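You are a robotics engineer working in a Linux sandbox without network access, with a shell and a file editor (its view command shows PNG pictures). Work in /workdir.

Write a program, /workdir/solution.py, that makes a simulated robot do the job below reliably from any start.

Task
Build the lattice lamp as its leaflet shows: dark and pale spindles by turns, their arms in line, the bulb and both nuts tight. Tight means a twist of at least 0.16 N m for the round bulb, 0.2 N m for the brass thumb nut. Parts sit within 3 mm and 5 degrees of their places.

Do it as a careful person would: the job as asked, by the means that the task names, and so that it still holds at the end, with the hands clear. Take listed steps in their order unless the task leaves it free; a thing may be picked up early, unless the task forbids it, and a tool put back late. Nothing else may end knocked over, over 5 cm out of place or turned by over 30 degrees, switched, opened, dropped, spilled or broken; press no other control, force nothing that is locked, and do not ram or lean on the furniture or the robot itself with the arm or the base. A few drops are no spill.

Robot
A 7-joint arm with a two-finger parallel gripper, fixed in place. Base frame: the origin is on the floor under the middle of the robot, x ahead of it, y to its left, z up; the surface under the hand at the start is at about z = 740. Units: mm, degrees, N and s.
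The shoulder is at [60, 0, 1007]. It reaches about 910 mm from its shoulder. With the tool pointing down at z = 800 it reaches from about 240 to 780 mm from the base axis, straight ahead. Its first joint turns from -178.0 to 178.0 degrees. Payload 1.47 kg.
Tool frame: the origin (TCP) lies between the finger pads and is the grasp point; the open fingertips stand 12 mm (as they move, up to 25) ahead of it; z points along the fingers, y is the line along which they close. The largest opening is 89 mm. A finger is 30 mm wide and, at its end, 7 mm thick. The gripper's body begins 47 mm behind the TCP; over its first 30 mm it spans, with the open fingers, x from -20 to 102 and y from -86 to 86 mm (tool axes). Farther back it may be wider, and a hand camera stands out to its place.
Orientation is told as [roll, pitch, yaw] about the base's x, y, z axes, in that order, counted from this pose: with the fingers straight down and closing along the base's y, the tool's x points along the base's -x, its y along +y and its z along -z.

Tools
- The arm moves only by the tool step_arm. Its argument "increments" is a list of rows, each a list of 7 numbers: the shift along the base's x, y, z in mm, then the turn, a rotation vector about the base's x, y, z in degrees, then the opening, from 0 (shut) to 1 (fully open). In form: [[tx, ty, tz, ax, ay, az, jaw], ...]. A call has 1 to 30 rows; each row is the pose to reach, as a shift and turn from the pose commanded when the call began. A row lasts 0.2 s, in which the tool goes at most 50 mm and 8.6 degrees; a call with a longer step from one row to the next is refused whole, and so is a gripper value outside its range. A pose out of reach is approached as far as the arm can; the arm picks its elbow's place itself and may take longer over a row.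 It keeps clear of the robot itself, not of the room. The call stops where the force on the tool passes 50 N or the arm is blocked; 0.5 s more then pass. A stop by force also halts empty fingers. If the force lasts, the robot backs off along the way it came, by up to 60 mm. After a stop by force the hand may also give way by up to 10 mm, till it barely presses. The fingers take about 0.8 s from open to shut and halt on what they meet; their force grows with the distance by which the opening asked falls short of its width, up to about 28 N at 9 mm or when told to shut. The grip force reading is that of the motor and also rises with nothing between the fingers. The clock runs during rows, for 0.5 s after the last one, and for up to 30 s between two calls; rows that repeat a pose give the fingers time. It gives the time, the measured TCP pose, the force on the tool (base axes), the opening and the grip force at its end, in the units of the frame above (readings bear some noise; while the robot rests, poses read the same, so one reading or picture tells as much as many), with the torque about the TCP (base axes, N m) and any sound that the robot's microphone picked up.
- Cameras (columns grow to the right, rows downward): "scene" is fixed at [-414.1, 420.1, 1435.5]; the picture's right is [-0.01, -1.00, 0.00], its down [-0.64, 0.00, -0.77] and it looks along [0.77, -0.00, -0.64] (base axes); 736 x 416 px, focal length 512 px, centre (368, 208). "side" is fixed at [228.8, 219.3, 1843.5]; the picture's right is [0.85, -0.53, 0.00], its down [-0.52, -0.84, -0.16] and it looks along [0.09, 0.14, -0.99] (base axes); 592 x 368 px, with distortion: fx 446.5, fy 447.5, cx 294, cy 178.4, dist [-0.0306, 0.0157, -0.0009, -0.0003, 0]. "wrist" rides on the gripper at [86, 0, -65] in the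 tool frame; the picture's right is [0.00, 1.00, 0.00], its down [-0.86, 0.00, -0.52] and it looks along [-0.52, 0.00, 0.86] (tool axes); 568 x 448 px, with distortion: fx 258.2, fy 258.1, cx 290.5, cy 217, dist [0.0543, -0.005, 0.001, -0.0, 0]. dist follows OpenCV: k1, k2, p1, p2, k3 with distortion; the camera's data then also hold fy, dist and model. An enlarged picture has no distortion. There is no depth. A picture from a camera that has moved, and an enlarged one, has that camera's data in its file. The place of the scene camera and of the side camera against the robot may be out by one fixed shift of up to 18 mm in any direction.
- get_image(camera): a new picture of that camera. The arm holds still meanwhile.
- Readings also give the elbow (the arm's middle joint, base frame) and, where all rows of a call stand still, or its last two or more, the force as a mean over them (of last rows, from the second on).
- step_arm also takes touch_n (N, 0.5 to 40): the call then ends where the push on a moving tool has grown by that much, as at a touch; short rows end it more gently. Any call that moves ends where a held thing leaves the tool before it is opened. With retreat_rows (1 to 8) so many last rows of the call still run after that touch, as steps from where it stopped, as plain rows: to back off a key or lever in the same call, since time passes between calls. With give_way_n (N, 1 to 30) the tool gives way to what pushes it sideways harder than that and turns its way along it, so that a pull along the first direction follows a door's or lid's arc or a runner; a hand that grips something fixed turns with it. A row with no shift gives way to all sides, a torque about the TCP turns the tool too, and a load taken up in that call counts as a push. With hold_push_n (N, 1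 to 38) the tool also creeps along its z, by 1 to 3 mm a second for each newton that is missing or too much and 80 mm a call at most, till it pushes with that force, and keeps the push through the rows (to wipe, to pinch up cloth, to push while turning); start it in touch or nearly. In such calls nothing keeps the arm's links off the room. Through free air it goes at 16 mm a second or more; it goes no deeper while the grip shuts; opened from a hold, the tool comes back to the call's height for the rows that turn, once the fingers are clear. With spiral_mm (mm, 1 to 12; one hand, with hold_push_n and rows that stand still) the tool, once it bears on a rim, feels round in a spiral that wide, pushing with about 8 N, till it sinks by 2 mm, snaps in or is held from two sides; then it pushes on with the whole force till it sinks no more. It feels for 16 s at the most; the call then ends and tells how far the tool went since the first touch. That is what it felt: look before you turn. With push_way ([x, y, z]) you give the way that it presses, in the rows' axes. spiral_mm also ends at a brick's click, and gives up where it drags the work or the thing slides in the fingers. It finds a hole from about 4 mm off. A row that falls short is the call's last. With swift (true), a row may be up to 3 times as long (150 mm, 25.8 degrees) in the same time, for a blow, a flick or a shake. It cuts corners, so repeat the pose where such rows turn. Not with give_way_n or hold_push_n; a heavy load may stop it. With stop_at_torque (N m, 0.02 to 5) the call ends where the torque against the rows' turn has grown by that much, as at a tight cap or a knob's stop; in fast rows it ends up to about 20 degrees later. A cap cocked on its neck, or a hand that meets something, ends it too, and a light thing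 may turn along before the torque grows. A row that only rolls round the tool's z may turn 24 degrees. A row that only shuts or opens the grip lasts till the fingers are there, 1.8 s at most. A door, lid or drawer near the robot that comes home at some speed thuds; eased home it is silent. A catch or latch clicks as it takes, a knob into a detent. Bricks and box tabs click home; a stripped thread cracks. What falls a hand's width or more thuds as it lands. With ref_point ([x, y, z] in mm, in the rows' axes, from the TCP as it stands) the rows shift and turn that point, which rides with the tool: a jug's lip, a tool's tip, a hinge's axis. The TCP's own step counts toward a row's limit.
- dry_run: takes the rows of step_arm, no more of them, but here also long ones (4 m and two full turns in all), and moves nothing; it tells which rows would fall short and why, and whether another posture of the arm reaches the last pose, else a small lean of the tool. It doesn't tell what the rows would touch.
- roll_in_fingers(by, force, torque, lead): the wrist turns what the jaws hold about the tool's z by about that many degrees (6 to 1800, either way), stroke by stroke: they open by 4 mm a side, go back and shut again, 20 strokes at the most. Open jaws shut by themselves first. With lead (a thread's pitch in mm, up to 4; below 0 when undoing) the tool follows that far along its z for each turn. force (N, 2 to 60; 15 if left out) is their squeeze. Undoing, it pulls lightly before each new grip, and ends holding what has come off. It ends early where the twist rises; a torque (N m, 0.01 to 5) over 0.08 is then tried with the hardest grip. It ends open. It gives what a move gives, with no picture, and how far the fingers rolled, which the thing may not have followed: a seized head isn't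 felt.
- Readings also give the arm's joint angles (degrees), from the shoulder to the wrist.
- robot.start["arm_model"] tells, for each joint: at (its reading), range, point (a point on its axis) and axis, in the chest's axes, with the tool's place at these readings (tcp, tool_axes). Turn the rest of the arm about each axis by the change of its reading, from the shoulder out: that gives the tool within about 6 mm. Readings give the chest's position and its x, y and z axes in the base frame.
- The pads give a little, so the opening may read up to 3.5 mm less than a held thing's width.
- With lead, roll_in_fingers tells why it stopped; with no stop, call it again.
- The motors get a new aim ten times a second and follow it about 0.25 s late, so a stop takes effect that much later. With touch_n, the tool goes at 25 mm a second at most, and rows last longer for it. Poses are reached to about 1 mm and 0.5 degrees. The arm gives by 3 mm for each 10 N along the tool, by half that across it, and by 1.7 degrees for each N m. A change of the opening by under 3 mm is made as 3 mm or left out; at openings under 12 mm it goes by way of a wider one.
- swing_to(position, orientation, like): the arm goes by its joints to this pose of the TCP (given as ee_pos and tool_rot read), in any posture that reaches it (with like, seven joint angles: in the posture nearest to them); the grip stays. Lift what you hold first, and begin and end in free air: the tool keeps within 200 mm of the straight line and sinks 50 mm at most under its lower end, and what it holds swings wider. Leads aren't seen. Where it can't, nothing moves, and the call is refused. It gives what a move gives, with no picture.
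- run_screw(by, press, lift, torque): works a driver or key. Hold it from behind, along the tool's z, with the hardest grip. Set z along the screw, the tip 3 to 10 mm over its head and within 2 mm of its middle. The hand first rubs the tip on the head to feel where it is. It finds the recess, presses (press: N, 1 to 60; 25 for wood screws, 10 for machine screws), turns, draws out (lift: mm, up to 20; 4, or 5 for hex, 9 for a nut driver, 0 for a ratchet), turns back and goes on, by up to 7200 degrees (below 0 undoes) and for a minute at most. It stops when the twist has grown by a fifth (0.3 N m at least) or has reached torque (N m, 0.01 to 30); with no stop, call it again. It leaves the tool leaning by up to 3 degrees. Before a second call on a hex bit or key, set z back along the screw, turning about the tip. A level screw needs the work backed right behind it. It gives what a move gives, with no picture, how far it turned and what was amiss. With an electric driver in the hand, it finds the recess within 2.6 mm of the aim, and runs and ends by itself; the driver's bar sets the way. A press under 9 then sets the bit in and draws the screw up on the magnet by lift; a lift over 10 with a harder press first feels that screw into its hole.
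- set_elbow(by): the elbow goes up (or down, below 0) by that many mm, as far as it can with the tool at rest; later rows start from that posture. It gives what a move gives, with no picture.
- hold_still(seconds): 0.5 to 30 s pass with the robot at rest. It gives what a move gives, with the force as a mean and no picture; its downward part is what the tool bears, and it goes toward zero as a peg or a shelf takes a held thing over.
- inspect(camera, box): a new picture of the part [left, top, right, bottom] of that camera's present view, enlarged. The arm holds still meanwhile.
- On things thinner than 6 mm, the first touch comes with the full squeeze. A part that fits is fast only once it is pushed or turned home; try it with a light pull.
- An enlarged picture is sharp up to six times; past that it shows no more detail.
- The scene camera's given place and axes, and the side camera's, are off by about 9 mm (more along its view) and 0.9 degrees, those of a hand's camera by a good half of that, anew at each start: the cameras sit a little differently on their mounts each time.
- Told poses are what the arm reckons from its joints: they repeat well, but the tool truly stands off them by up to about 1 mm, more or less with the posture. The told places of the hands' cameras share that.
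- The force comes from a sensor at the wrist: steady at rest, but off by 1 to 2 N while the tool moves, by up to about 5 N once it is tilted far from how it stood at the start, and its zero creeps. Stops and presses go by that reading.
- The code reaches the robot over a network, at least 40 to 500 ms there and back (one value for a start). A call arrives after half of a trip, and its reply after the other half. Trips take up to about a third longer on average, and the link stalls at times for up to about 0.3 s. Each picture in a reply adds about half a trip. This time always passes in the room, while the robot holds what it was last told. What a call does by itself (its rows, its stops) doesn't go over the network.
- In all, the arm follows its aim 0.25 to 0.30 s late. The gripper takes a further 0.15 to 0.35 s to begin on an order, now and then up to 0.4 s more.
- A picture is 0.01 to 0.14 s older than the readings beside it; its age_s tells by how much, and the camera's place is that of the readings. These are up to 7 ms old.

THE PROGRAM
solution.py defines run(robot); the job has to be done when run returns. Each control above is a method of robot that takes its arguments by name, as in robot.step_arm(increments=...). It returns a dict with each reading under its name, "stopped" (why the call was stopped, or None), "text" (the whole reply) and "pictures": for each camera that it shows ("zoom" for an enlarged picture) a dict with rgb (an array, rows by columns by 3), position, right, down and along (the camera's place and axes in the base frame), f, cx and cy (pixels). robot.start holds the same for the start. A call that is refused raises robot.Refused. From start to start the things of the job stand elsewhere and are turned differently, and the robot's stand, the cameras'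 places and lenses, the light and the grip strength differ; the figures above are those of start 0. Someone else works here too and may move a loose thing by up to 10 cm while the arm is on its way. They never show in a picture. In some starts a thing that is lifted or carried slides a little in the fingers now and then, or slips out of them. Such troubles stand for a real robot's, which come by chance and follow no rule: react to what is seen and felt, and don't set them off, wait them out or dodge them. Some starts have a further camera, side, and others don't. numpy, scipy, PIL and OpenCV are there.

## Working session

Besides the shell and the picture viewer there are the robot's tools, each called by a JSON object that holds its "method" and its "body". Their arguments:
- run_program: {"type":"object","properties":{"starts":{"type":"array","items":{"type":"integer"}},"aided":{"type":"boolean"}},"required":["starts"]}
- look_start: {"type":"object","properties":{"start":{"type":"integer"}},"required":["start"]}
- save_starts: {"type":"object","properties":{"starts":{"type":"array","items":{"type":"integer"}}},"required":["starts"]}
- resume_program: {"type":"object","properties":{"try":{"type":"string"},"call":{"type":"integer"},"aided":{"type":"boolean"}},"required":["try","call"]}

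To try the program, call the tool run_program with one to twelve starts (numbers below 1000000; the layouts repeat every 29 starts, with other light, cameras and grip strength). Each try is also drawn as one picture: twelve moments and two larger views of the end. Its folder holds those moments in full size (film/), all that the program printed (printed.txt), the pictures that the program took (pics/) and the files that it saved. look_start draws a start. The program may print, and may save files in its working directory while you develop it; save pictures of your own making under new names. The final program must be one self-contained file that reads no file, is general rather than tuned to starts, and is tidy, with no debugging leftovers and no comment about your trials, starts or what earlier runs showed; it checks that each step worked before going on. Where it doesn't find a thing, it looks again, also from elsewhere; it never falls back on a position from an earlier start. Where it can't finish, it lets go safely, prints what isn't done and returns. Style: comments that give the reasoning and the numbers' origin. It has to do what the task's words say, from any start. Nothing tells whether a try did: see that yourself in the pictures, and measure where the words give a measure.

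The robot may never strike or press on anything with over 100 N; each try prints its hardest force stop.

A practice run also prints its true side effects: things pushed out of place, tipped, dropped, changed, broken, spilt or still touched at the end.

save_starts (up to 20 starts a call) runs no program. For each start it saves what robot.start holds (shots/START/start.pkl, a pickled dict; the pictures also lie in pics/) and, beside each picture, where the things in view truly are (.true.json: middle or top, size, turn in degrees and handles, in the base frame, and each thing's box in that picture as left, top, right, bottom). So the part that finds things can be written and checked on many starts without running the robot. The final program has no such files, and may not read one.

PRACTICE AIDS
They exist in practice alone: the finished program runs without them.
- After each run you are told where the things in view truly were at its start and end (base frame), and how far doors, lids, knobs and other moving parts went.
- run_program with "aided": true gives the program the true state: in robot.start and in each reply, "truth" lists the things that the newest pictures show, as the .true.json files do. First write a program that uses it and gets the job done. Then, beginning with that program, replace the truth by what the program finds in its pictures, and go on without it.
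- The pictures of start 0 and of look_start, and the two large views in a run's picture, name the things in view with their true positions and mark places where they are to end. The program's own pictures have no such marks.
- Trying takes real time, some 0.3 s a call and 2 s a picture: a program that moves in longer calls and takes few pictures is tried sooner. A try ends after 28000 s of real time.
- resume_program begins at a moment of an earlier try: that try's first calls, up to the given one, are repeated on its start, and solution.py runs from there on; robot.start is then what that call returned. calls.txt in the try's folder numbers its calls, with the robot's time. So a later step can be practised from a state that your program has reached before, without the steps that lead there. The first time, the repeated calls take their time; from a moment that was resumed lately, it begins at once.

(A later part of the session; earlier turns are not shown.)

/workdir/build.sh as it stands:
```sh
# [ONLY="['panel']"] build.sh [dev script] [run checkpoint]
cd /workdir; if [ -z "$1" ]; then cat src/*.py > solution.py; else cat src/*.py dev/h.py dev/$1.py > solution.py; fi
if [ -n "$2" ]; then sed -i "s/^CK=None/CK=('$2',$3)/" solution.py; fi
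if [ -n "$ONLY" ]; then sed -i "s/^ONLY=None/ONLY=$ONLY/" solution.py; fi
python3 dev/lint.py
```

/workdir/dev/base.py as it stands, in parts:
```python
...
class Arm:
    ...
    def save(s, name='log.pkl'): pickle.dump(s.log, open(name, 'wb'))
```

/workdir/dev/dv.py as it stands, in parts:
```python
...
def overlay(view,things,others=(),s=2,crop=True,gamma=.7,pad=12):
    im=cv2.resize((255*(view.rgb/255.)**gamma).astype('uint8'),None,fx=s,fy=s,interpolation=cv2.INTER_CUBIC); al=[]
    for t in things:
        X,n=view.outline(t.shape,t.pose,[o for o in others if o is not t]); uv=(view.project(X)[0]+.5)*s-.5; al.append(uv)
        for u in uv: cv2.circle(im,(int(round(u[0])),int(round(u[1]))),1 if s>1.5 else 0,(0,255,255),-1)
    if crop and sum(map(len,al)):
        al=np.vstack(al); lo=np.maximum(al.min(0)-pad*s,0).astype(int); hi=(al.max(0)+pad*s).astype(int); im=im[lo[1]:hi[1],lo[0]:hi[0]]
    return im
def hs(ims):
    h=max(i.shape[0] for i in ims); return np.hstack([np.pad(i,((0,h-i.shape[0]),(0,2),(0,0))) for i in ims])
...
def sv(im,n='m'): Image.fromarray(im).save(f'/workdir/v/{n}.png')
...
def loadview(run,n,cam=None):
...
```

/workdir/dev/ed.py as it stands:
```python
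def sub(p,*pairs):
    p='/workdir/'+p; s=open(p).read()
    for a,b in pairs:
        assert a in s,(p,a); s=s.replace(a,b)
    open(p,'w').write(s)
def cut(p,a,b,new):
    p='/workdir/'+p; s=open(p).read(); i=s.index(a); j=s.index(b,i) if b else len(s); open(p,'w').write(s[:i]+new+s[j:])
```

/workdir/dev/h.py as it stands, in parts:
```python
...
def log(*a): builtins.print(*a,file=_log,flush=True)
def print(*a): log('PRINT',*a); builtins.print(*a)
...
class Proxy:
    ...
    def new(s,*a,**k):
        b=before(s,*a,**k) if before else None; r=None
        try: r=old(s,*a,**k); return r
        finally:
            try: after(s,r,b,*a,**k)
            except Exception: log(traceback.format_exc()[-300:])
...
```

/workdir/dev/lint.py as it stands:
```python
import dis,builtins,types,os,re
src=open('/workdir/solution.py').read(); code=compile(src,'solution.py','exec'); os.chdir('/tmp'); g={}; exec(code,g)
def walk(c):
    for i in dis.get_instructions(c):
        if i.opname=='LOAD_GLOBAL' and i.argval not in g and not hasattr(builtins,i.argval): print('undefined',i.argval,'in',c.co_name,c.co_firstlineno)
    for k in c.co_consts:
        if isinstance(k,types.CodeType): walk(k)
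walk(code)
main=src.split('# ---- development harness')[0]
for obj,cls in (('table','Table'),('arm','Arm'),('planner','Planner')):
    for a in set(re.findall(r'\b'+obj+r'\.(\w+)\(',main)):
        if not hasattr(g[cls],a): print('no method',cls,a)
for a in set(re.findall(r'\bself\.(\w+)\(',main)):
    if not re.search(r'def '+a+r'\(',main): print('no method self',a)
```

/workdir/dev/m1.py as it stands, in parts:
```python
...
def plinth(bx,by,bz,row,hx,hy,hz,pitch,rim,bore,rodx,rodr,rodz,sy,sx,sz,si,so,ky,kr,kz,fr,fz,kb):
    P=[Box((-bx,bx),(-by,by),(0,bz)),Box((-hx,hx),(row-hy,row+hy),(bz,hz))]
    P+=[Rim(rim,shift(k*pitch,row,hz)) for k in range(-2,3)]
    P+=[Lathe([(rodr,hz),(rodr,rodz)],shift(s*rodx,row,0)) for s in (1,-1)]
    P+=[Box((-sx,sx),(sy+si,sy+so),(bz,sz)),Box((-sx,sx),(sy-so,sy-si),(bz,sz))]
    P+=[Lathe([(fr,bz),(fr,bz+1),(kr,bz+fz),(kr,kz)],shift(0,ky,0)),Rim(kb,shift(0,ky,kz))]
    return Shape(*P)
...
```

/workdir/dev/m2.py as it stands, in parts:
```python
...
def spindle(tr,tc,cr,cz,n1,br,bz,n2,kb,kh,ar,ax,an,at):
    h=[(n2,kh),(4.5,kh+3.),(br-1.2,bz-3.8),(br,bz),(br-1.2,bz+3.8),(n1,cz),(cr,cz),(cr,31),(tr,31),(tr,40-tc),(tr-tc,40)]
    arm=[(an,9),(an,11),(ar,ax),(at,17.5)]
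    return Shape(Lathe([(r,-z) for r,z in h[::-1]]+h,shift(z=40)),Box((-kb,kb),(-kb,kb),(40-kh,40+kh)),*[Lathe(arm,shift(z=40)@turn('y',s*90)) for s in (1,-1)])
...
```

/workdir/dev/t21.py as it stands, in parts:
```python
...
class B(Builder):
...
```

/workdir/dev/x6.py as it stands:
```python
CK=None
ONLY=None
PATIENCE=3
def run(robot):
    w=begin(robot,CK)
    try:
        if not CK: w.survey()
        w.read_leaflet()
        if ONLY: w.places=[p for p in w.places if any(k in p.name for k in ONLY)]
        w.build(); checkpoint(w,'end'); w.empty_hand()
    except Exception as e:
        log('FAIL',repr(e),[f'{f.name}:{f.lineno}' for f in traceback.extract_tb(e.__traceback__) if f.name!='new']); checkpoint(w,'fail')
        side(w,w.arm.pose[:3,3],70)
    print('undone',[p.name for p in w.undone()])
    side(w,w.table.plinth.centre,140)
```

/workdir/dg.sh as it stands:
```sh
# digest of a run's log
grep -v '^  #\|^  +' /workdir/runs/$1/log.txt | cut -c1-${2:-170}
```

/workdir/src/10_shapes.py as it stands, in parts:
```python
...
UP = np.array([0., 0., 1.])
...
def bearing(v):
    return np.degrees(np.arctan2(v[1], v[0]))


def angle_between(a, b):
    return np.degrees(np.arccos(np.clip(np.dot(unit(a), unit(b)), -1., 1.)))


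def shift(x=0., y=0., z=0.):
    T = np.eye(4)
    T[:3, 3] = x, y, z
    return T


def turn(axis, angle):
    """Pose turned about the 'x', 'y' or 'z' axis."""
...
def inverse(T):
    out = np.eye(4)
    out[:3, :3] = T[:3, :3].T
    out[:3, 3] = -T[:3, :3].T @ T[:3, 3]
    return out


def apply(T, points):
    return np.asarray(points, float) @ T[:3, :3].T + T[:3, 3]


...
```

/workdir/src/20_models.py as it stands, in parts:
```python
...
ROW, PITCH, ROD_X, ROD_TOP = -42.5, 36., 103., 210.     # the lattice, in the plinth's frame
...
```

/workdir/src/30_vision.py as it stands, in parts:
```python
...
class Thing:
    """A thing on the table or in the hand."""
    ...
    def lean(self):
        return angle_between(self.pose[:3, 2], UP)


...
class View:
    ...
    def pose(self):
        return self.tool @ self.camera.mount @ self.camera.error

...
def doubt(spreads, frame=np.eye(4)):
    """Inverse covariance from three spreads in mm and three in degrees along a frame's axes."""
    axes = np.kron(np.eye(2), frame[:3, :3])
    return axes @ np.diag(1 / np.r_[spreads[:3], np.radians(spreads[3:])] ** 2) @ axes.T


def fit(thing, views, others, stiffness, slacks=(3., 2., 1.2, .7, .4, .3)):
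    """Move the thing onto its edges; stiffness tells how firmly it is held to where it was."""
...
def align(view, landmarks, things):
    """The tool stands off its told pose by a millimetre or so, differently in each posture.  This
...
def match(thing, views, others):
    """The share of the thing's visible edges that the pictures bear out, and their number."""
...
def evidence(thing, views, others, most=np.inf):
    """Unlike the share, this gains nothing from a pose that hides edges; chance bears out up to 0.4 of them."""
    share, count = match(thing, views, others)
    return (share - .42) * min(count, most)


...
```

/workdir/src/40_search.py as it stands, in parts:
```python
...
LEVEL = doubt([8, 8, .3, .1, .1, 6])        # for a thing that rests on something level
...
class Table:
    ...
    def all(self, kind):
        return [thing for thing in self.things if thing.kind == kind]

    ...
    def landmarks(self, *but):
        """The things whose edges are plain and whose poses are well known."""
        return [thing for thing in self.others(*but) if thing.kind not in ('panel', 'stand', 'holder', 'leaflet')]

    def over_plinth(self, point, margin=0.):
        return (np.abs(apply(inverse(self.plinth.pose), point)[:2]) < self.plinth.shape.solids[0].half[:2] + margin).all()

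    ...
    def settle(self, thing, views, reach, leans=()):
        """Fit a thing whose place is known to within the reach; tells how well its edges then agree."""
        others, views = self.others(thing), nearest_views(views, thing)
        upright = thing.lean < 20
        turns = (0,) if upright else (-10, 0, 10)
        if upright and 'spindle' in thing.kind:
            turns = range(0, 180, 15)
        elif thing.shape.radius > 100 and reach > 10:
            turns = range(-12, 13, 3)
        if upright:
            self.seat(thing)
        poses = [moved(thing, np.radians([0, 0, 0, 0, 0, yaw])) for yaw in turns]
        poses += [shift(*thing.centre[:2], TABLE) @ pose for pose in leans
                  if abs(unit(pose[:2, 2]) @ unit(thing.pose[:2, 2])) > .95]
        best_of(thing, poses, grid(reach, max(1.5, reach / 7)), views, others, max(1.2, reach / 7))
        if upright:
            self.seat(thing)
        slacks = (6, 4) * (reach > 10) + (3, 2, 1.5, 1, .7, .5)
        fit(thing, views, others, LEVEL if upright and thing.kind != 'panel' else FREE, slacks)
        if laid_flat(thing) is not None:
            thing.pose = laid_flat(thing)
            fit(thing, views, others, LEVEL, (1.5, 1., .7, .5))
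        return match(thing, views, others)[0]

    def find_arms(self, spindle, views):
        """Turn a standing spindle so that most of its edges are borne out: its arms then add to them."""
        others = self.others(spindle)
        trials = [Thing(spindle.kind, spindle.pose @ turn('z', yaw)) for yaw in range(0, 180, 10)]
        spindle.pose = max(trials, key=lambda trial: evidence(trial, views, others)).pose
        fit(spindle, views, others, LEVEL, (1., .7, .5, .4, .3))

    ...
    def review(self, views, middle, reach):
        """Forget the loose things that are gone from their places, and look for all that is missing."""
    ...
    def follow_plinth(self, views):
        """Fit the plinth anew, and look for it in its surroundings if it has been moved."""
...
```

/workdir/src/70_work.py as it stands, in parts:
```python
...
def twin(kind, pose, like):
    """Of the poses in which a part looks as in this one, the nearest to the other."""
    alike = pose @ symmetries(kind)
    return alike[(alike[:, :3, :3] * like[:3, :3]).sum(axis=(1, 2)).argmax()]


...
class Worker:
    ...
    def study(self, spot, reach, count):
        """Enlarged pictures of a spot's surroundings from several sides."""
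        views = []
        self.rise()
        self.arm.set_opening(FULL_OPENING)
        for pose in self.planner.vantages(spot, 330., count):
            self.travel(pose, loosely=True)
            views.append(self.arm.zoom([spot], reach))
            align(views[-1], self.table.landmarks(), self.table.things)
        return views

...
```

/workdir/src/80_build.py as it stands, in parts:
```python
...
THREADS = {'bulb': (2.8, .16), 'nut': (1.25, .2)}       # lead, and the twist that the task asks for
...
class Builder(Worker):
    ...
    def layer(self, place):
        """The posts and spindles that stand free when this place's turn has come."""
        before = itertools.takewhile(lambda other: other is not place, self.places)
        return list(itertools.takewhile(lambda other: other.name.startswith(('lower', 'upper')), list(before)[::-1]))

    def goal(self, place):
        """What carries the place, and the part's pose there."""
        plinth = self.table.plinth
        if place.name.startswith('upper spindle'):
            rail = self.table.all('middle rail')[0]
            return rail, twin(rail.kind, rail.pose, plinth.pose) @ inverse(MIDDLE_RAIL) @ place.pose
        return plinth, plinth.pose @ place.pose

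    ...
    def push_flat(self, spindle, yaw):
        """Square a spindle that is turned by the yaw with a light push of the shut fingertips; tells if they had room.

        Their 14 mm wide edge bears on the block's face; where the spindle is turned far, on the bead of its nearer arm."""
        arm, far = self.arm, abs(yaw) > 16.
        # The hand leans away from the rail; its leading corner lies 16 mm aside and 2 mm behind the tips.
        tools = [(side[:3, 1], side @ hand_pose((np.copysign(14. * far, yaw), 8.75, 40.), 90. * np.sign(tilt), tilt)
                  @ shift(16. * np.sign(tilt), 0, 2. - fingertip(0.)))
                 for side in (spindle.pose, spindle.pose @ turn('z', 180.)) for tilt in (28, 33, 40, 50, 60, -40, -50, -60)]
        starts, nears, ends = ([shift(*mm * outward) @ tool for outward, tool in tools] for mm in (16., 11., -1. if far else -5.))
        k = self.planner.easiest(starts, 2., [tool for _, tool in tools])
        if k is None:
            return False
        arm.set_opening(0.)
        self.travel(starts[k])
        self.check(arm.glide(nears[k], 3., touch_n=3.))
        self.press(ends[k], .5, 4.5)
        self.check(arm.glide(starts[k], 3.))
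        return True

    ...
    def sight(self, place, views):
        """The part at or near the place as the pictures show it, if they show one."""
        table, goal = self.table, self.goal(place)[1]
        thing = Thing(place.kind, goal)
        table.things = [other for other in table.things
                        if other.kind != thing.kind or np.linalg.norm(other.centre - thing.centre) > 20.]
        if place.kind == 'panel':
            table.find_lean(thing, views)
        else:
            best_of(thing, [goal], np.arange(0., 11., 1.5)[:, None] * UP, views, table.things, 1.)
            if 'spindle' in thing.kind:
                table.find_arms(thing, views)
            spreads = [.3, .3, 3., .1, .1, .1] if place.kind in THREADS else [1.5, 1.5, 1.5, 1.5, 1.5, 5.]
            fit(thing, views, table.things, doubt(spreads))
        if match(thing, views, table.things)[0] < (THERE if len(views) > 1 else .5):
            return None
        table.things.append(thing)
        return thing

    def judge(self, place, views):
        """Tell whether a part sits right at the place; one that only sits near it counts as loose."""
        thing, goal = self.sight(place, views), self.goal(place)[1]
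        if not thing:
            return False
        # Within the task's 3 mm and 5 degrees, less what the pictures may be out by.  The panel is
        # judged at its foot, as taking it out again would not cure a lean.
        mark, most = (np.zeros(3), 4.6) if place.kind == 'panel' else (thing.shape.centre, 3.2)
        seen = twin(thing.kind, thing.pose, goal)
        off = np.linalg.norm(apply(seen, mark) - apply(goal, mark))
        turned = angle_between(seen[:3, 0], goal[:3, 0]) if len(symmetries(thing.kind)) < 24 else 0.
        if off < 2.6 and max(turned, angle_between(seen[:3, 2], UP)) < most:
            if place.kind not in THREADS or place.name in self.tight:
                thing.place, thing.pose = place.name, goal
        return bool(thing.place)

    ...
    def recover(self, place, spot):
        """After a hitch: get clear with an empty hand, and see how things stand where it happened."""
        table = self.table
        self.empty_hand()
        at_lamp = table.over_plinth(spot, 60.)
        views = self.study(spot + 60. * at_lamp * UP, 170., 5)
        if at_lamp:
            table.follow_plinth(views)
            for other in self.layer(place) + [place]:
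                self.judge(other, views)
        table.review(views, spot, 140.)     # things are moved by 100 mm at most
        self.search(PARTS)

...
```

```bash
cd /workdir && awk '/BUILD panel/{f=1} f{print}' runs/036_start45/log.txt | cut -c1-190 | awk '/along panel/{g=1} g{print; n++} n>62{exit}'
```

```text
along panel 936 0.82/221 change in panel axes [1.3, -0.1, -0.6, -0.0, -0.5, 0.0]
refit plinth 0.65/416 [0.2, -1.1, -0.0, -0.0, -0.0, -0.2]
  #937 2x[0.2,0.4,-9.1,-3.4,-0.1,0.1,0] -> [495.8,-43.3,948.1] F[0.4,-0.4,-1.3] T[0.1,0.09,-0.02] w2.8  
  #939 10x[-0.3,-0.2,-13.8,-0.1,0.1,-0.1,0]{'touch_n': 4.0} -> [495.5,-44,934] F[0.2,-0.3,-1.3] T[0.07,0.05,-0.02] w2.8 j[-34,-2,30,124,-3,60,-95] 
  #941 3x[-0.2,3,-0.1,-0,0,0.1,0]{'touch_n': 4.0} -> [495,-41.1,933.6] F[-0.1,-0.5,-1.5] T[0.1,0.02,-0.02] w2.8  
  #943 1x[-0.1,1.3,0,-0,0,0.1,0]{'touch_n': 4.0} -> [495.1,-39.5,933.6] F[0.3,-0.4,-1.4] T[0.09,0.08,-0.02] w2.8  
  #945 1x[-0,1.2,0.1,-0,0,0.1,0]{'touch_n': 4.0} -> [495.5,-38.8,933.1] F[0.1,-0.7,-1.4] T[0.13,0.06,-0.02] w2.8  
  #947 1x[-0.3,1.3,0.2,-0,0,0.1,0]{'touch_n': 4.0} -> [495.2,-37.2,934.4] F[0.4,-0.5,-1.4] T[0.1,0.09,-0.02] w2.8  
  #949 1x[-0.2,1.2,-0.3,-0,0,0.1,0]{'touch_n': 4.0} -> [495,-36.2,934.2] F[-0.2,-0.9,-2] T[0.09,0.04,-0.05] w2.8  
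  #951 1x[-0.1,1.2,-0.2,-0.1,-0,-0.1,0]{'touch_n': 4.0} -> [494.7,-35,934.1] F[0.5,-1.2,-1.6] T[-0.12,0.05,-0.02] w2.8  
  #953 1x[0,1.2,-0.2,0.1,0,-0.1,0]{'touch_n': 4.0} -> [494.7,-34.3,933.6] F[0.5,-2.7,-0.4] T[-0.23,0.06,-0.02] w2.8  
  #955 7x[0.6,-8.5,-2,3.3,0.1,-0,0]{'touch_n': 4.0} -> [495,-43.3,931.1] F[0.4,-2.2,-1.2] T[-0.21,0.02,-0.02] w2.8  
  #957 1x[0,-1,0.1,0.1,-0,-0,0]{'touch_n': 4.0} -> [495.1,-43.3,931.1] F[0.5,-2.5,-1.5] T[-0.18,0.07,0] w2.8  
PRINT panel: an end of the panel is caught
  #959 5x[-0,0.6,148.8,-0.1,0.1,0,0] -> [494.4,-42.8,1080.4] F[0.3,-0.6,-2.1] T[0.13,0.08,-0.02] w2.8  
  #960 15x[-85.1,498.8,0.4,0.2,-3.1,-2.2,0] -> [409.5,455.9,1080.4] F[0.1,-0.4,-1.8] T[0.12,0.06,-0.01] w2.8 j[19,28,50,70,-21,91,-26] 
  #961 5x[0,0,-153.2,-0,0,-0,0] -> [410.3,456.3,927] F[0.5,-0.2,-1.7] T[0.08,0.1,-0.01] w2.8  
  #962 set_elbow{'by': 200} -> [410.1,456.1,927.4] F[0.1,-0.6,-1.8] T[0.14,0.03,-0.02] w2.8  
  #963 1x[-0.1,-0.6,0,-0.4,0.2,-0.3,0] -> [409.9,455.1,927.1] F[0.2,-0.4,-1.4] T[0.1,0.04,-0.03] w2.8  
  #964 5x[0,0,-21.2,0,0,0,0]{'touch_n': 8.0} -> [410,455.9,905.8] F[0.3,-0.5,-1.5] T[0.11,0.07,0] w2.8  
  #965 5x[0,0,-6,0,0,0,0]{'touch_n': 9.0} -> [410.4,455.7,902.1] F[0.2,-1.7,2.7] T[0.08,0.15,-0.01] w2.8  
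lowered [-0.1, 0.2, -0.1] calls 3
  #966 1x[0,0,0,0,0,0,0.1] -> [410.3,456,900.6] F[0.2,-0.7,-1.2] T[0.12,0.06,-0.01] w6.0  
  #967 1x[0,-0.4,-3.3,0.6,-0,0,0.1] -> [410.4,455.2,897.2] F[0.3,-0.6,-1.7] T[0.12,0.07,-0.01] w6.0  
  #968 1x[0,0,5,0,0,0,0.1] -> [410.3,454.9,902.4] F[0.3,-0.6,-1.3] T[0.12,0.05,-0.02] w6.0  
  #970 1x[0,0,0,0,0,0,0] -> [410.3,454.8,902] F[0.3,-0.6,-1.3] T[0.13,0.04,-0.02] w2.8  
  #972 4x[0,0,30,0,0,0,0] -> [410,454.7,932.3] F[0.2,-0.4,-1.5] T[0.1,0.05,-0.01] w2.8  
  #973 4x[-0.2,-0.3,110,0,0.1,0,0] -> [409.3,455,1041.5] F[0.2,-0.2,-2.1] T[0.07,0.05,-0.01] w2.8  
  #974 15x[85.2,-500.6,0,-0,2.7,2.2,0] -> [494.8,-45.4,1041.2] F[0.2,-0.1,-2] T[0.07,0.07,-0.02] w2.8 j[0,-6,-5,110,-1,78,-97] 
  #975 2x[0,-0,-57.5,0,-0,-0,0] -> [494.7,-46.3,984] F[0.1,-0.5,-1.8] T[0.11,0.06,-0.02] w2.8  
  #976 1x[0,0,-28.8,0,-0,-0,0]{'touch_n': 10.0} -> [494.9,-45.6,955.5] F[0.5,-0.4,-1.4] T[0.11,0.1,-0.02] w2.8  
along panel 978 0.79/218 change in panel axes [0.8, -0.2, -0.4, -0.1, -0.3, 0.0]
refit plinth 0.69/405 [0.1, -0.9, 0.0, -0.0, 0.0, -0.1]
  #979 2x[0.3,0.6,-8.8,-3.3,-0,0.2,0] -> [495.1,-44.5,946.7] F[0.2,-0.4,-1.5] T[0.11,0.06,-0.01] w2.8  
  #981 9x[0.1,-0.1,-13.5,0.1,-0,-0.1,0]{'touch_n': 4.0} -> [495.3,-45.3,933.6] F[0.2,-0.2,-1.5] T[0.07,0.06,-0.01] w2.8 j[0,-2,-4,124,-4,60,-94] 
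  #983 2x[-0.1,3,0,0.1,-0,-0.1,0]{'touch_n': 4.0} -> [495.2,-42.2,933.2] F[0.6,-0.3,-1.6] T[0.08,0.09,-0.03] w2.8  
  #985 1x[0,1.3,0.1,0.1,-0,-0,0]{'touch_n': 4.0} -> [495,-41,933] F[0.5,-0.4,-1.6] T[0.08,0.05,-0.03] w2.8  
  #987 1x[0.1,1.1,-0.2,0.1,-0,0.1,0]{'touch_n': 4.0} -> [495.6,-39.9,932.4] F[0.2,-0.5,-1.3] T[0.11,0.07,-0.03] w2.8  
  #989 1x[-0.1,1.2,0,0.1,-0,0.1,0]{'touch_n': 4.0} -> [495.2,-38.4,933.1] F[0.5,-0.2,-1.3] T[0.06,0.1,-0.03] w2.8  
  #991 1x[-0.1,1.2,0.1,0,-0,-0.1,0]{'touch_n': 4.0} -> [495.2,-37.1,933.3] F[0.4,-0.3,-1.3] T[0.08,0.08,-0.02] w2.8  
  #993 1x[-0.1,1.1,0,0,-0,-0.1,0]{'touch_n': 4.0} -> [495.6,-36.4,933] F[0.1,-0.5,-1.2] T[0.1,0.1,-0.04] w2.8  
  #995 1x[-0.3,1.3,0.1,0,-0,-0,0]{'touch_n': 4.0} -> [494.9,-35.7,932.9] F[0.4,-1.1,-1.5] T[0.06,0.02,-0.02] w2.8  
  #997 7x[0.4,-9.2,-2.1,3,0.1,-0,0]{'touch_n': 4.0} -> [495.4,-44.1,931.5] F[-0.1,-1.2,-1.3] T[-0.07,0.06,0] w2.8  
  #999 1x[0,0,0,0,-0,0,0.1] -> [495.4,-44.2,931.4] F[0.3,-0.5,-1.2] T[0.1,0.08,-0.02] w8.0  
  #1000 3x[0,0,15,0,-0,0,0.1] -> [495.5,-44.3,946.4] F[0.1,-0.3,-1.3] T[0.05,0.05,-0.03] w8.0  
  #1001 3x[0,0,35,0,-0,0,0.1] -> [494.9,-44.4,981.5] F[0.1,-0.3,-1.3] T[0.05,0.05,-0.03] w8.0  
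  #1002 1x[0,0,0,0,-0,0,0.7] -> [495,-44.4,981.4] F[0.1,-0.7,-1.3] T[0.12,0.05,-0.02] w63.6  
  #1003 3x[-0.3,0,96.5,0.1,-0.1,0,0.7] -> [495.2,-44.4,1077.2] F[0.6,-0.4,-1.7] T[0.09,0.1,-0.02] w63.6  
  #1004 1x[-25.8,-3.2,0,0.3,-2.9,-0.1,0.7] -> [468.7,-47.2,1077.4] F[-0.2,-0.3,-1] T[0.06,0.01,-0.01] w63.6  
  #1005 3x[0,0,-80,0,0,-0,0.7] -> [468.6,-47.5,997.4] F[0.2,-0.2,-0.8] T[0.06,0.04,-0.02] w63.6  
  #1006 12x[0,0,-56,0,-0,-0,0.7]{'touch_n': 4.0} -> [469,-47.2,941.7] F[0.3,-0.5,-1] T[0.1,0.07,-0.02] w63.6 j[0,-9,-6,131,-1,58,-98] 
sight panel [1.9, 0.9, -0.8, -3.3, -0.7, -0.1]
  #1010 5x[0.1,-0.2,-14,-0.2,0,-0,0.7]{'touch_n': 3.0} -> [469.1,-48,927.7] F[0.2,-0.5,-1] T[0.09,0.04,-0.02] w63.6  
  #1011 21x[-10.4,-0.4,-0,0,-0,0,0.7] -> [458.9,-48.6,927.9] F[0.4,-0.5,-0.8] T[0.1,0.08,-0.02] w63.6 j[-1,-10,-6,135,-1,56,-98] 
  #1012 4x[10.4,0.4,14,0,-0,0,0.7]{'touch_n': 4.0} -> [469.2,-48.1,941.2] F[-0.1,-0.4,-0.9] T[0.07,0.01,-0.02] w63.6  
sight panel [5.0, 1.6, -2.1, 0.3, -1.3, -0.2]
  #1016 4x[0.1,-0.3,138.4,0.2,-0,0,0.7] -> [468.6,-47.8,1080.4] F[0.3,-0.4,-1.2] T[0.08,0.06,-0.02] w63.6  
  #1017 1x[0,0,0,0,0,0,1] -> [468.9,-48.2,1079.7] F[0.3,-0.8,-1.1] T[0.13,0.06,-0.02] w88.4  
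  #1018 13x[119.8,-69.7,-31.4,-3.3,3.4,-92.1,1] -> [589.1,-117.8,1048.5] F[0.2,-0.3,-1] T[0.07,0.06,-0.03] w88.4 j[-4,16,-10,82,2,85,-14] 
  #1021 12x[-98.5,100.3,-0,-0,0.1,90,1] -> [490.4,-17.5,1048.4] F[0.2,-0.5,-1.1] T[0.08,0.06,-0.03] w88.4 j[2,-10,-2,114,-4,76,-89] 
  #1024 20x[-50.8,-78.4,0,3.3,-6.7,-145.6,1] -> [439.7,-95.5,1049] F[0.6,0,-1.2] T[0.02,0.1,-0.02] w88.4 j[-17,-19,3,123,1,74,41] 
  #1025 15x[-46.5,-46,-0.1,6.4,-1.3,-109.2,1] -> [393.4,-142.1,1048.8] F[0.5,-0.9,-0.5] T[0.15,0.09,-0.02] w88.4 j[-37,-26,10,129,7,74,136] 
sight panel [-0.6, -0.1, 0.5, 0.0, -0.0, 0.0]
```

```bash
cd /workdir && grep -n 'def loadview' -A12 dev/dv.py; cat > dev/t32.py <<'EOF'
exec(open('/workdir/dev/t21.py').read().split('for run in sys.argv')[0])
run='036_start40'; d=glob.glob(f'/workdir/runs/*{run}')[-1]
ns=[n for n in sorted(int(os.path.basename(f)[:-4]) for f in glob.glob(d+'/v/*.pkl')) if n>383][:5]
v0=loadview(run,ns[0]); V=[v0]+[loadview(run,j,v0.camera) for j in ns[1:]]; w=B(v0); table=w.table
for v in V: align(v,table.landmarks(),table.things)
T=shift(627.9,377.7,750.3); T[:3,:3]=Rotation.from_euler('xyz',[-.5,73,-90],degrees=True).as_matrix()
t=Thing('post',T); print([match(t,[v],table.things) for v in V])
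t2=Thing('post',shift(307.6,152.2,740)); print([match(t2,[v],table.things) for v in V])
sv(hs([overlay(v,[t],table.things,s=1,crop=False) for v in V if match(t,[v],table.things)[1]]))
EOF
python3 dev/t32.py
```

```text
65:def loadview(run,n,cam=None):
66-    d=pickle.load(open(sorted(glob.glob(f'/workdir/runs/*{run}'))[-1]+f'/v/{n}.pkl','rb'))
67-    if cam is None: cam=Camera(); cam.error=d['error']; cam.mount=d.get('mount',cam.mount); cam.table_tone=d['tone']
68-    if d['pic']['rgb'].ndim<3: d['pic']['rgb']=cv2.imdecode(d['pic']['rgb'],1)
69-    v=View(d['pic'],d['tool'],d['opening'],cam); v.d=d
70-    v.things=[Thing(k,T) for k,T,b in d['things']]
71-    for t,x in zip(v.things,d['things']): t.place=x[2][0] if isinstance(x[2],tuple) else x[2]
72-    v.held=None if d['held'] is None else v.things[d['held']]
73-    return v
74-def loadside(run,n):
75-    p=pickle.load(open(sorted(glob.glob(f'/workdir/runs/*{run}'))[-1]+f'/v/{n}s.pkl','rb')); return View(p,shift(0,0,5000),50,Camera())
[(0.0, 0), (0.0, 0), (np.float64(0.696635992724717), 37), (0.0, 0), (0.0, 0)]
[(np.float64(0.6481963602392358), 120), (np.float64(0.6024235874029493), 133), (np.float64(0.6098126706393322), 139), (np.float64(0.5880939005704675), 127), (np.float64(0.696836131295383), 115)]
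```

```bash
cd /workdir && cat > /tmp/e3.py <<'EOF'
exec(open('dev/ed.py').read())
sub('src/40_search.py',
('''            fit(thing, views, others, LEVEL, (1.5, 1., .7, .5))
        return match(thing, views, others)[0]
''','''            fit(thing, views, others, LEVEL, (1.5, 1., .7, .5))
        share, count = match(thing, views, others)
        return share * min(count / 90., 1.)     # a few edges may agree by chance
'''),
('''    def find_arms(self, spindle, views):
        """Turn a standing spindle so that most of its edges are borne out: its arms then add to them."""
        others = self.others(spindle)
        trials = [Thing(spindle.kind, spindle.pose @ turn('z', yaw)) for yaw in range(0, 180, 10)]
        spindle.pose = max(trials, key=lambda trial: evidence(trial, views, others)).pose
''','''    def find_arms(self, spindle, views, gain=0.):
        """Turn a standing spindle so that most of its edges are borne out, if that gains such a share of them."""
        others = self.others(spindle)
        trials = [Thing(spindle.kind, spindle.pose @ turn('z', yaw)) for yaw in range(0, 180, 10)]
        scores = [evidence(trial, views, others) for trial in trials]
        scores[0] += gain * match(spindle, views, others)[1]
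        spindle.pose = trials[np.argmax(scores)].pose
'''))
sub('src/80_build.py',
('''            if 'spindle' in thing.kind:
                table.find_arms(thing, views)
            spreads = [.3, .3, 3., .1, .1, .1] if place.kind in THREADS else [1.5, 1.5, 1.5, 1.5, 1.5, 5.]
            fit(thing, views, table.things, doubt(spreads))
''','''            spreads = [.3, .3, 3., .1, .1, .1] if place.kind in THREADS else [1.5, 1.5, 1.5, 1.5, 1.5, 2.]
            fit(thing, views, table.things, doubt(spreads))
            if 'spindle' in thing.kind:
                table.find_arms(thing, views, .04)
'''),
('''        # judged at its foot, as taking it out again would not cure a lean.
''','''        # judged at its foot, as taking it out again would not cure a lean; a spindle's last degrees
        # of turn are pushed out once the nuts are on.
'''),
('''        if off < 2.6 and max(turned, angle_between(seen[:3, 2], UP)) < most:
''','''        if off < 2.6 and turned < 7. and angle_between(seen[:3, 2], UP) < most:
'''),
('''abs(yaw) > 16.''','''abs(yaw) > 20.'''),
('''-1. if far else -5.''','''-2.5 if far else -5.'''),
('''        at_lamp = table.over_plinth(spot, 60.)
        views = self.study(spot + 60. * at_lamp * UP, 170., 5)
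        if at_lamp:
            table.follow_plinth(views)
            for other in self.layer(place) + [place]:
                self.judge(other, views)
        table.review(views, spot, 140.)     # things are moved by 100 mm at most
''','''        views = []
        if table.over_plinth(spot, 60.):
            views = self.study(apply(table.plinth.pose, [0., ROW / 2, place.pose[2, 3] / 2 + 40.]), 170., 4)
            table.follow_plinth(views)
            for other in self.layer(place) + [place]:
                self.judge(other, views)
        table.review(views + self.study(spot, 170., 5), spot, 140.)     # things are moved by 100 mm at most
'''))
EOF
python3 /tmp/e3.py && cat > dev/t33.py <<'EOF'
# single-view judgement of freshly placed parts with the present code
exec(open('/workdir/dev/t21.py').read().split('for run in sys.argv')[0])
for run in sys.argv[1:]:
    d=glob.glob(f'/workdir/runs/*{run}')[-1]; txt=open(d+'/log.txt').read(); out=[]
    for m in re.finditer(r'lowered.*\n(?:  .*\n)*judge (\d+) (\w+ (?:spindle \d|\w+ post|nut)) (\w+) ',txt):
        n=int(m[1]); v=loadview(run,n); w=B(v); table=w.table; pl=[p for p in w.places if p.name==m[2]][0]; goal=w.goal(pl)[1]
        th=min(table.all(pl.kind),key=lambda t:np.linalg.norm(t.pose-goal)); align(v,table.landmarks(th),table.things)
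        t=w.sight(pl,[v]); D=inverse(goal)@twin(t.kind,t.pose,goal)
        out.append(f"{m[2].split()[-1][0]}{'' if w.judge(pl,[v]) else '!'} {np.linalg.norm(apply(D,t.shape.centre)-t.shape.centre):.1f}"+(f"/{bearing(D[:3,0]):.0f}" if 'sp' in t.kind else ''))
    print(run[-2:],' '.join(out),flush=True)
EOF
python3 dev/t33.py 036_start38 036_start40 036_start45 036_start47 034_start13 034_start15 034_start17
```

```text
38 p 1.3 p 1.3 5 0.4/0 1 0.3/0 4 1.9/-0 3 0.6/-0 2 1.0/1 p 1.7 p 1.7 5 0.5/2 1 0.3/-1 4 1.1/0 3 1.2/0 2 1.0/-0 n 1.3 n 1.3
40 p 0.9 p 0.2 5 0.9/-0 1 0.8/-0 4 1.1/-1 3 0.9/-0 2 1.5/0 p 1.3 p 1.4 5 0.9/-0 1 1.2/0 4 1.2/-0 3 1.0/0 2 1.4/0 n 0.4 n 2.0
45 p 0.8 p 0.3 5 0.6/-0 1 0.5/0 4 1.5/0 3 0.3/0 2 0.7/-0 p 1.7 p 2.6 5 0.3/0 1 0.5/-0 4 1.0/0 3 1.8/-0 2 0.6/1 n 1.1 n 0.3
47 p 1.3 p 1.0 1 0.8/0 5 0.8/-0 2 1.6/-0 4 2.4/0 3 0.3/-0 p! 3.2 p 1.1 1 0.5/-0 5 1.0/-0 2 0.9/-0 4 0.5/0 3 2.6/0 n 1.4 n! 2.8
13 p 0.5 p 2.0 5 0.4/0 1 0.4/0 4 2.6/0 3 0.4/0 2 0.9/0 p 2.1 p 1.5 5 0.3/-1 1 1.6/0 4 0.7/-0 3 1.6/-0 2 0.7/-0 n 0.4 n 1.2
15 p 0.8 p 1.7 5 0.6/-0 1 0.5/-0 4 1.9/-0 3 1.0/0 2 1.0/-0 p 2.2 p 2.5 5 0.9/-0 1 0.8/0 4 0.7/1 3 1.0/1 2 1.5/-1 n 1.1 n 0.5
17 p 0.4 p 0.6 5 0.4/-1 1 0.4/-0 4 1.7/-0 3 0.5/-0 2 1.0/-0 p 1.0 p 2.0 5 0.3/-1 1 0.9/0 4 0.6/-1 3 1.5/-0 2 0.2/-1 n 1.8 n 2.2
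```

```bash
cd /workdir && sed -i 's/^PATIENCE=3/PATIENCE=5/' dev/x6.py && bash build.sh x6
cat > dev/res.py <<'EOF'
# short account of runs: prints, hitches, calls
import sys,re,glob
for d in sorted(glob.glob(f'/workdir/runs/{sys.argv[1]}_*')):
    t=open(d+'/log.txt').read()
    print('==',d[-12:],'; '.join(l[6:] for l in t.split('\n') if l.startswith(('PRINT','FAIL ','PUSHED'))), '| panel looks',t.count('sight panel'),'| last',re.findall(r'sight panel (.*)',t)[-1:] )
EOF
```

```text
(no output)
```

{"method": "run_program", "body": {"starts": [32,37,58,34,36]}}

```text
start 32: the program ran to its end; ended at 2030 s after 834 calls; force stops 0; side effects: none; picture: runs/037_start32/film.png
truly, at the start (base frame, mm): weighted lamp plinth middle [525.0, -58.0, 845.0], turned -82.0 degrees; dark spindle middle [531.0, 421.0, 780.0], turned 66.0 degrees; dark spindle middle [558.0, 290.0, 791.0], turned -90.0 degrees; dark spindle middle [558.0, 242.0, 791.0], turned -90.0 degrees; dark spindle middle [559.0, 194.0, 791.0], turned -90.0 degrees; dark spindle middle [631.0, 165.0, 780.0], turned 91.0 degrees; pale spindle middle [467.0, -277.0, 791.0], turned -90.0 degrees; pale spindle middle [467.0, -325.0, 791.0], turned -90.0 degrees; pale spindle middle [467.0, -373.0, 791.0], turned -90.0 degrees; pale spindle middle [466.0, -421.0, 791.0], turned -90.0 degrees; pale spindle middle [395.0, -502.0, 780.0], turned -94.0 degrees; bored post middle [625.0, 262.0, 771.0], turned 23.0 degrees; bored post middle [263.0, 55.0, 771.0], turned 110.0 degrees; bored post middle [670.0, 278.0, 771.0], turned -47.0 degrees; bored post middle [268.0, 158.0, 771.0], turned -123.0 degrees; middle rail middle [359.0, 220.0, 750.0], turned -81.0 degrees
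truly, at the end (base frame, mm): weighted lamp plinth middle [525.0, -58.0, 845.0], turned -82.0 degrees; dark spindle middle [478.0, -28.0, 895.0], turned 98.0 degrees; dark spindle middle [473.0, 8.0, 813.0], turned 98.0 degrees; dark spindle middle [483.0, -64.0, 813.0], turned -83.0 degrees; dark spindle middle [488.0, -99.0, 895.0], turned -82.0 degrees; dark spindle middle [493.0, -135.0, 813.0], turned -82.0 degrees; pale spindle middle [483.0, -63.0, 895.0], turned -82.0 degrees; pale spindle middle [488.0, -100.0, 813.0], turned 98.0 degrees; pale spindle middle [473.0, 8.0, 895.0], turned -82.0 degrees; pale spindle middle [478.0, -28.0, 813.0], turned 98.0 degrees; pale spindle middle [493.0, -135.0, 895.0], turned -82.0 degrees; bored post middle [468.0, 38.0, 895.0], turned 18.0 degrees; bored post middle [497.0, -166.0, 813.0], turned 118.0 degrees; bored post middle [497.0, -166.0, 895.0], turned -44.0 degrees; bored post middle [469.0, 38.0, 813.0], turned -116.0 degrees; middle rail middle [483.0, -64.0, 854.0], turned -82.0 degrees
top rail: the part is not where it was
undone []

start 37: the program ran to its end; ended at 2145 s after 833 calls; force stops 0; side effects: none; picture: runs/037_start37/film.png
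truly, at the start (base frame, mm): weighted lamp plinth middle [540.0, 210.0, 845.0], turned -41.0 degrees; dark spindle middle [324.0, 535.0, 791.0], turned -44.0 degrees; dark spindle middle [402.0, 576.0, 780.0], turned 43.0 degrees; dark spindle middle [393.0, 468.0, 791.0], turned -44.0 degrees; dark spindle middle [508.0, 487.0, 780.0], turned 43.0 degrees; dark spindle middle [555.0, 364.0, 780.0], turned -96.0 degrees; pale spindle middle [708.0, 47.0, 791.0], turned -46.0 degrees; pale spindle middle [742.0, 13.0, 791.0], turned -46.0 degrees; pale spindle middle [775.0, -22.0, 791.0], turned -46.0 degrees; pale spindle middle [809.0, -56.0, 791.0], turned -46.0 degrees; pale spindle middle [804.0, -201.0, 780.0], turned 25.0 degrees; bored post middle [310.0, 210.0, 771.0], turned 135.0 degrees; bored post middle [317.0, 120.0, 771.0], turned -12.0 degrees; bored post middle [408.0, 393.0, 765.0], turned -101.0 degrees; bored post middle [521.0, 442.0, 771.0], turned 54.0 degrees; middle rail middle [282.0, 304.0, 750.0], turned -46.0 degrees
truly, at the end (base frame, mm): weighted lamp plinth middle [540.0, 210.0, 845.0], turned -41.0 degrees; dark spindle middle [567.0, 131.0, 813.0], turned -41.0 degrees; dark spindle middle [539.0, 155.0, 895.0], turned -41.0 degrees; dark spindle middle [458.0, 225.0, 813.0], turned 139.0 degrees; dark spindle middle [485.0, 202.0, 895.0], turned -41.0 degrees; dark spindle middle [512.0, 178.0, 813.0], turned -41.0 degrees; pale spindle middle [539.0, 155.0, 813.0], turned 139.0 degrees; pale spindle middle [485.0, 202.0, 813.0], turned 139.0 degrees; pale spindle middle [566.0, 131.0, 895.0], turned -41.0 degrees; pale spindle middle [457.0, 225.0, 895.0], turned 139.0 degrees; pale spindle middle [512.0, 178.0,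 895.0], turned -41.0 degrees; bored post middle [590.0, 111.0, 813.0], turned 152.0 degrees; bored post middle [434.0, 245.0, 813.0], turned -7.0 degrees; bored post middle [589.0, 111.0, 895.0], turned -37.0 degrees; bored post middle [434.0, 245.0, 895.0], turned 65.0 degrees; middle rail middle [512.0, 178.0, 854.0], turned -41.0 degrees
upper right post: the part is not seen to sit right
undone []

start 58: the program ran to its end; ended at 1797 s after 763 calls; force stops 0; side effects: none; picture: runs/037_start58/film.png
truly, at the start (base frame, mm): weighted lamp plinth middle [444.0, 391.0, 845.0], turned -49.0 degrees; dark spindle middle [317.0, 771.0, 780.0], turned 69.0 degrees; dark spindle middle [260.0, 681.0, 791.0], turned -45.0 degrees; dark spindle middle [363.0, 713.0, 780.0], turned -96.0 degrees; dark spindle middle [327.0, 613.0, 791.0], turned -45.0 degrees; dark spindle middle [398.0, 639.0, 780.0], turned 14.0 degrees; pale spindle middle [576.0, 216.0, 791.0], turned -45.0 degrees; pale spindle middle [610.0, 182.0, 791.0], turned -45.0 degrees; pale spindle middle [666.0, 206.0, 780.0], turned -49.0 degrees; pale spindle middle [592.0, 100.0, 780.0], turned 140.0 degrees; pale spindle middle [711.0, 81.0, 791.0], turned -45.0 degrees; bored post middle [144.0, 359.0, 771.0], turned -154.0 degrees; bored post middle [129.0, 692.0, 751.0], turned -34.0 degrees; bored post middle [441.0, 607.0, 771.0], turned 114.0 degrees; bored post middle [220.0, 797.0, 771.0], turned 28.0 degrees; middle rail middle [102.0, 536.0, 750.0], turned 136.0 degrees
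truly, at the end (base frame, mm): weighted lamp plinth middle [444.0, 391.0, 845.0], turned -49.0 degrees; dark spindle middle [435.0, 336.0, 895.0], turned -50.0 degrees; dark spindle middle [459.0, 308.0, 813.0], turned 131.0 degrees; dark spindle middle [389.0, 391.0, 895.0], turned -49.0 degrees; dark spindle middle [365.0, 418.0, 813.0], turned -50.0 degrees; dark spindle middle [412.0, 363.0, 813.0], turned -49.0 degrees; pale spindle middle [435.0, 336.0, 813.0], turned 130.0 degrees; pale spindle middle [389.0, 391.0, 813.0], turned 131.0 degrees; pale spindle middle [412.0, 363.0, 895.0], turned -50.0 degrees; pale spindle middle [365.0, 418.0, 895.0], turned 130.0 degrees; pale spindle middle [459.0, 309.0, 895.0], turned -50.0 degrees; bored post middle [345.0, 442.0, 813.0], turned 172.0 degrees; bored post middle [479.0, 284.0, 895.0], turned 97.0 degrees; bored post middle [478.0, 285.0, 813.0], turned 160.0 degrees; bored post middle [345.0, 441.0, 895.0], turned 69.0 degrees; middle rail middle [412.0, 363.0, 854.0], turned 131.0 degrees
undone []

start 34: the program ran to its end; ended at 2138 s after 1031 calls; force stops 0; side effects: none; picture: runs/037_start34/film.png
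truly, at the start (base frame, mm): weighted lamp plinth middle [543.0, 321.0, 845.0], turned -37.0 degrees; dark spindle middle [272.0, 739.0, 780.0], turned 109.0 degrees; dark spindle middle [326.0, 614.0, 791.0], turned -50.0 degrees; dark spindle middle [425.0, 655.0, 780.0], turned 122.0 degrees; dark spindle middle [388.0, 541.0, 791.0], turned -50.0 degrees; dark spindle middle [419.0, 505.0, 791.0], turned -50.0 degrees; pale spindle middle [656.0, 158.0, 791.0], turned -48.0 degrees; pale spindle middle [645.0, 65.0, 780.0], turned -37.0 degrees; pale spindle middle [720.0, 87.0, 791.0], turned -48.0 degrees; pale spindle middle [752.0, 51.0, 791.0], turned -48.0 degrees; pale spindle middle [846.0, -37.0, 780.0], turned 79.0 degrees; bored post middle [134.0, 543.0, 771.0], turned 46.0 degrees; bored post middle [172.0, 650.0, 771.0], turned 40.0 degrees; bored post middle [597.0, 458.0, 771.0], turned 18.0 degrees; bored post middle [150.0, 372.0, 771.0], turned -45.0 degrees; middle rail middle [206.0, 405.0, 750.0], turned -53.0 degrees
truly, at the end (base frame, mm): weighted lamp plinth middle [543.0, 321.0, 845.0], turned -37.0 degrees; dark spindle middle [546.0, 265.0, 895.0], turned -37.0 degrees; dark spindle middle [575.0, 244.0, 813.0], turned 143.0 degrees; dark spindle middle [489.0, 309.0, 895.0], turned 143.0 degrees; dark spindle middle [460.0, 331.0, 813.0], turned 142.0 degrees; dark spindle middle [517.0, 287.0, 813.0], turned 142.0 degrees; pale spindle middle [489.0, 309.0, 813.0], turned -38.0 degrees; pale spindle middle [546.0, 265.0, 813.0], turned 143.0 degrees; pale spindle middle [460.0, 331.0, 895.0], turned 142.0 degrees; pale spindle middle [575.0, 243.0, 895.0], turned -37.0 degrees; pale spindle middle [518.0, 287.0, 895.0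], turned -37.0 degrees; bored post middle [435.0, 350.0, 895.0], turned 53.0 degrees; bored post middle [599.0, 225.0, 813.0], turned 19.0 degrees; bored post middle [599.0, 225.0, 895.0], turned 27.0 degrees; bored post middle [436.0, 349.0, 813.0], turned -47.0 degrees; middle rail middle [518.0, 287.0, 854.0], turned -37.0 degrees
lower spindle 4: the part is not seen to sit right
lower spindle 3: the place is not where it was
left nut: the part is not seen to sit right
undone []

start 36: the program ran to its end; ended at 2294 s after 943 calls; force stops 0; side effects: none; picture: runs/037_start36/film.png
truly, at the start (base frame, mm): weighted lamp plinth middle [451.0, 309.0, 845.0], turned -45.0 degrees; dark spindle middle [239.0, 724.0, 780.0], turned 103.0 degrees; dark spindle middle [331.0, 667.0, 780.0], turned -99.0 degrees; dark spindle middle [364.0, 593.0, 780.0], turned 175.0 degrees; dark spindle middle [410.0, 614.0, 780.0], turned 139.0 degrees; dark spindle middle [368.0, 488.0, 791.0], turned -42.0 degrees; pale spindle middle [576.0, 158.0, 791.0], turned -51.0 degrees; pale spindle middle [607.0, 121.0, 791.0], turned -51.0 degrees; pale spindle middle [637.0, 84.0, 791.0], turned -51.0 degrees; pale spindle middle [788.0, 44.0, 780.0], turned -172.0 degrees; pale spindle middle [700.0, -88.0, 780.0], turned 158.0 degrees; bored post middle [322.0, 416.0, 771.0], turned 109.0 degrees; bored post middle [135.0, 339.0, 771.0], turned -175.0 degrees; bored post middle [193.0, 293.0, 771.0], turned -163.0 degrees; bored post middle [125.0, 636.0, 771.0], turned -70.0 degrees; middle rail middle [187.0, 432.0, 750.0], turned -41.0 degrees
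truly, at the end (base frame, mm): weighted lamp plinth middle [451.0, 310.0, 845.0], turned -45.0 degrees; dark spindle middle [395.0, 305.0, 895.0], turned 135.0 degrees; dark spindle middle [421.0, 280.0, 813.0], turned -45.0 degrees; dark spindle middle [370.0, 331.0, 813.0], turned -45.0 degrees; dark spindle middle [446.0, 254.0, 895.0], turned 135.0 degrees; dark spindle middle [472.0, 229.0, 813.0], turned -46.0 degrees; pale spindle middle [471.0, 229.0, 895.0], turned 135.0 degrees; pale spindle middle [395.0, 305.0, 813.0], turned 135.0 degrees; pale spindle middle [446.0, 254.0, 813.0], turned 135.0 degrees; pale spindle middle [370.0, 331.0, 895.0], turned -48.0 degrees; pale spindle middle [421.0, 280.0, 895.0], turned 134.0 degrees; bored post middle [493.0, 206.0, 895.0], turned 115.0 degrees; bored post middle [493.0, 206.0, 813.0], turned -132.0 degrees; bored post middle [348.0, 353.0, 813.0], turned -176.0 degrees; bored post middle [348.0, 353.0, 895.0], turned -71.0 degrees; middle rail middle [421.0, 280.0, 854.0], turned -45.0 degrees
lower spindle 4: the part is not seen to sit right
undone []
```

```bash
cd /workdir; python3 dev/res.py 037; for s in 37 34 36; do bash dg.sh 037_start$s 150 | grep -B3 -A1 'PRINT [lu].*the p' | grep -v CHECKP; done; python3 - <<'EOF'
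from PIL import Image
import glob,re
ims=[]
for s in (32,37,58,34,36):
    d=f'/workdir/runs/037_start{s}/v'
    f=sorted(glob.glob(d+'/*s.jpg'),key=lambda f:int(re.findall(r'(\d+)s.jpg',f)[0]))[-1]; ims.append(Image.open(f).resize((480,370)))
M=Image.new('RGB',(1440,740))
for k,i in enumerate(ims): M.paste(i,(480*(k%3),370*(k//3)))
M.save('/workdir/v/m.png')
EOF
```

```text
== /037_start32 top rail: the part is not where it was; undone [] | panel looks 3 | last ['[0.8, 0.5, 0.6, 0.1, -0.2, 0.1]']
== /037_start34 lower spindle 4: the part is not seen to sit right; lower spindle 3: the place is not where it was; left nut: the part is not seen to sit right; undone [] | panel looks 3 | last ['[-0.4, 0.2, 0.2, 0.2, 0.0, 0.2]']
== /037_start36 lower spindle 4: the part is not seen to sit right;  FLAT upper spindle 4 -3.9; undone [] | panel looks 4 | last ['[-0.8, -0.5, 0.1, -0.0, 0.1, -0.0]']
== /037_start37 upper right post: the part is not seen to sit right; undone [] | panel looks 3 | last ['[-0.8, -0.8, 0.7, -0.3, 0.2, -0.0]']
== /037_start58 undone [] | panel looks 3 | last ['[0.5, 1.0, 1.2, 0.3, -0.3, 0.4]']
refit plinth 0.80/173 [-0.4, -0.0, -0.0, -0.0, 0.0, 0.0]
lowered [0.2, 0.7, 1.9] calls 5
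judge 429 upper right post False 0.79/228 [-0.1, -0.3, 3.0, -0.1, -0.5, -0.0] 
PRINT upper right post: the part is not seen to sit right
refit plinth 0.40/193 [0.2, -0.3, 0.1, -0.0, -0.0, -0.1]
lowered [1.9, 3.0, -0.7] calls 35
judge 322 lower spindle 4 False 0.83/524 [-1.7, 3.0, 2.5, 0.1, -0.4, -0.7] 
PRINT lower spindle 4: the part is not seen to sit right
--
take 368 0.85/1010 [0.2, -0.2, 1.1, 0.1, 0.1, 0.1]  w 18.1
in hand 379 0.82/479 0.82/479 0.83/478 0.83/479 0.82/479 [0.0, 0.0, -0.0, 0.0, 0.0, 0.0]  
refit plinth 0.27/216 [0.1, 0.4, 0.0, -0.0, -0.0, -0.0]
PRINT lower spindle 3: the place is not where it was
--
    TEXT fingers rolled: 360.0 | strokes: 4
    TEXT fingers rolled: 35.0 | strokes: 2 | stopped: the twist at the wrist rose to the torque asked for
judge 838 left nut False 0.95/361 [0.9, -0.7, 2.7, 0.0, 0.0, -0.0] 
PRINT left nut: the part is not seen to sit right
refit plinth 0.69/193 [0.3, 0.0, -0.1, -0.0, 0.0, -0.0]
lowered [-0.2, 0.3, 0.5] calls 4
judge 359 lower spindle 4 False 0.72/503 [-1.4, 1.5, 1.6, -0.3, -0.3, 0.1] 
PRINT lower spindle 4: the part is not seen to sit right
```

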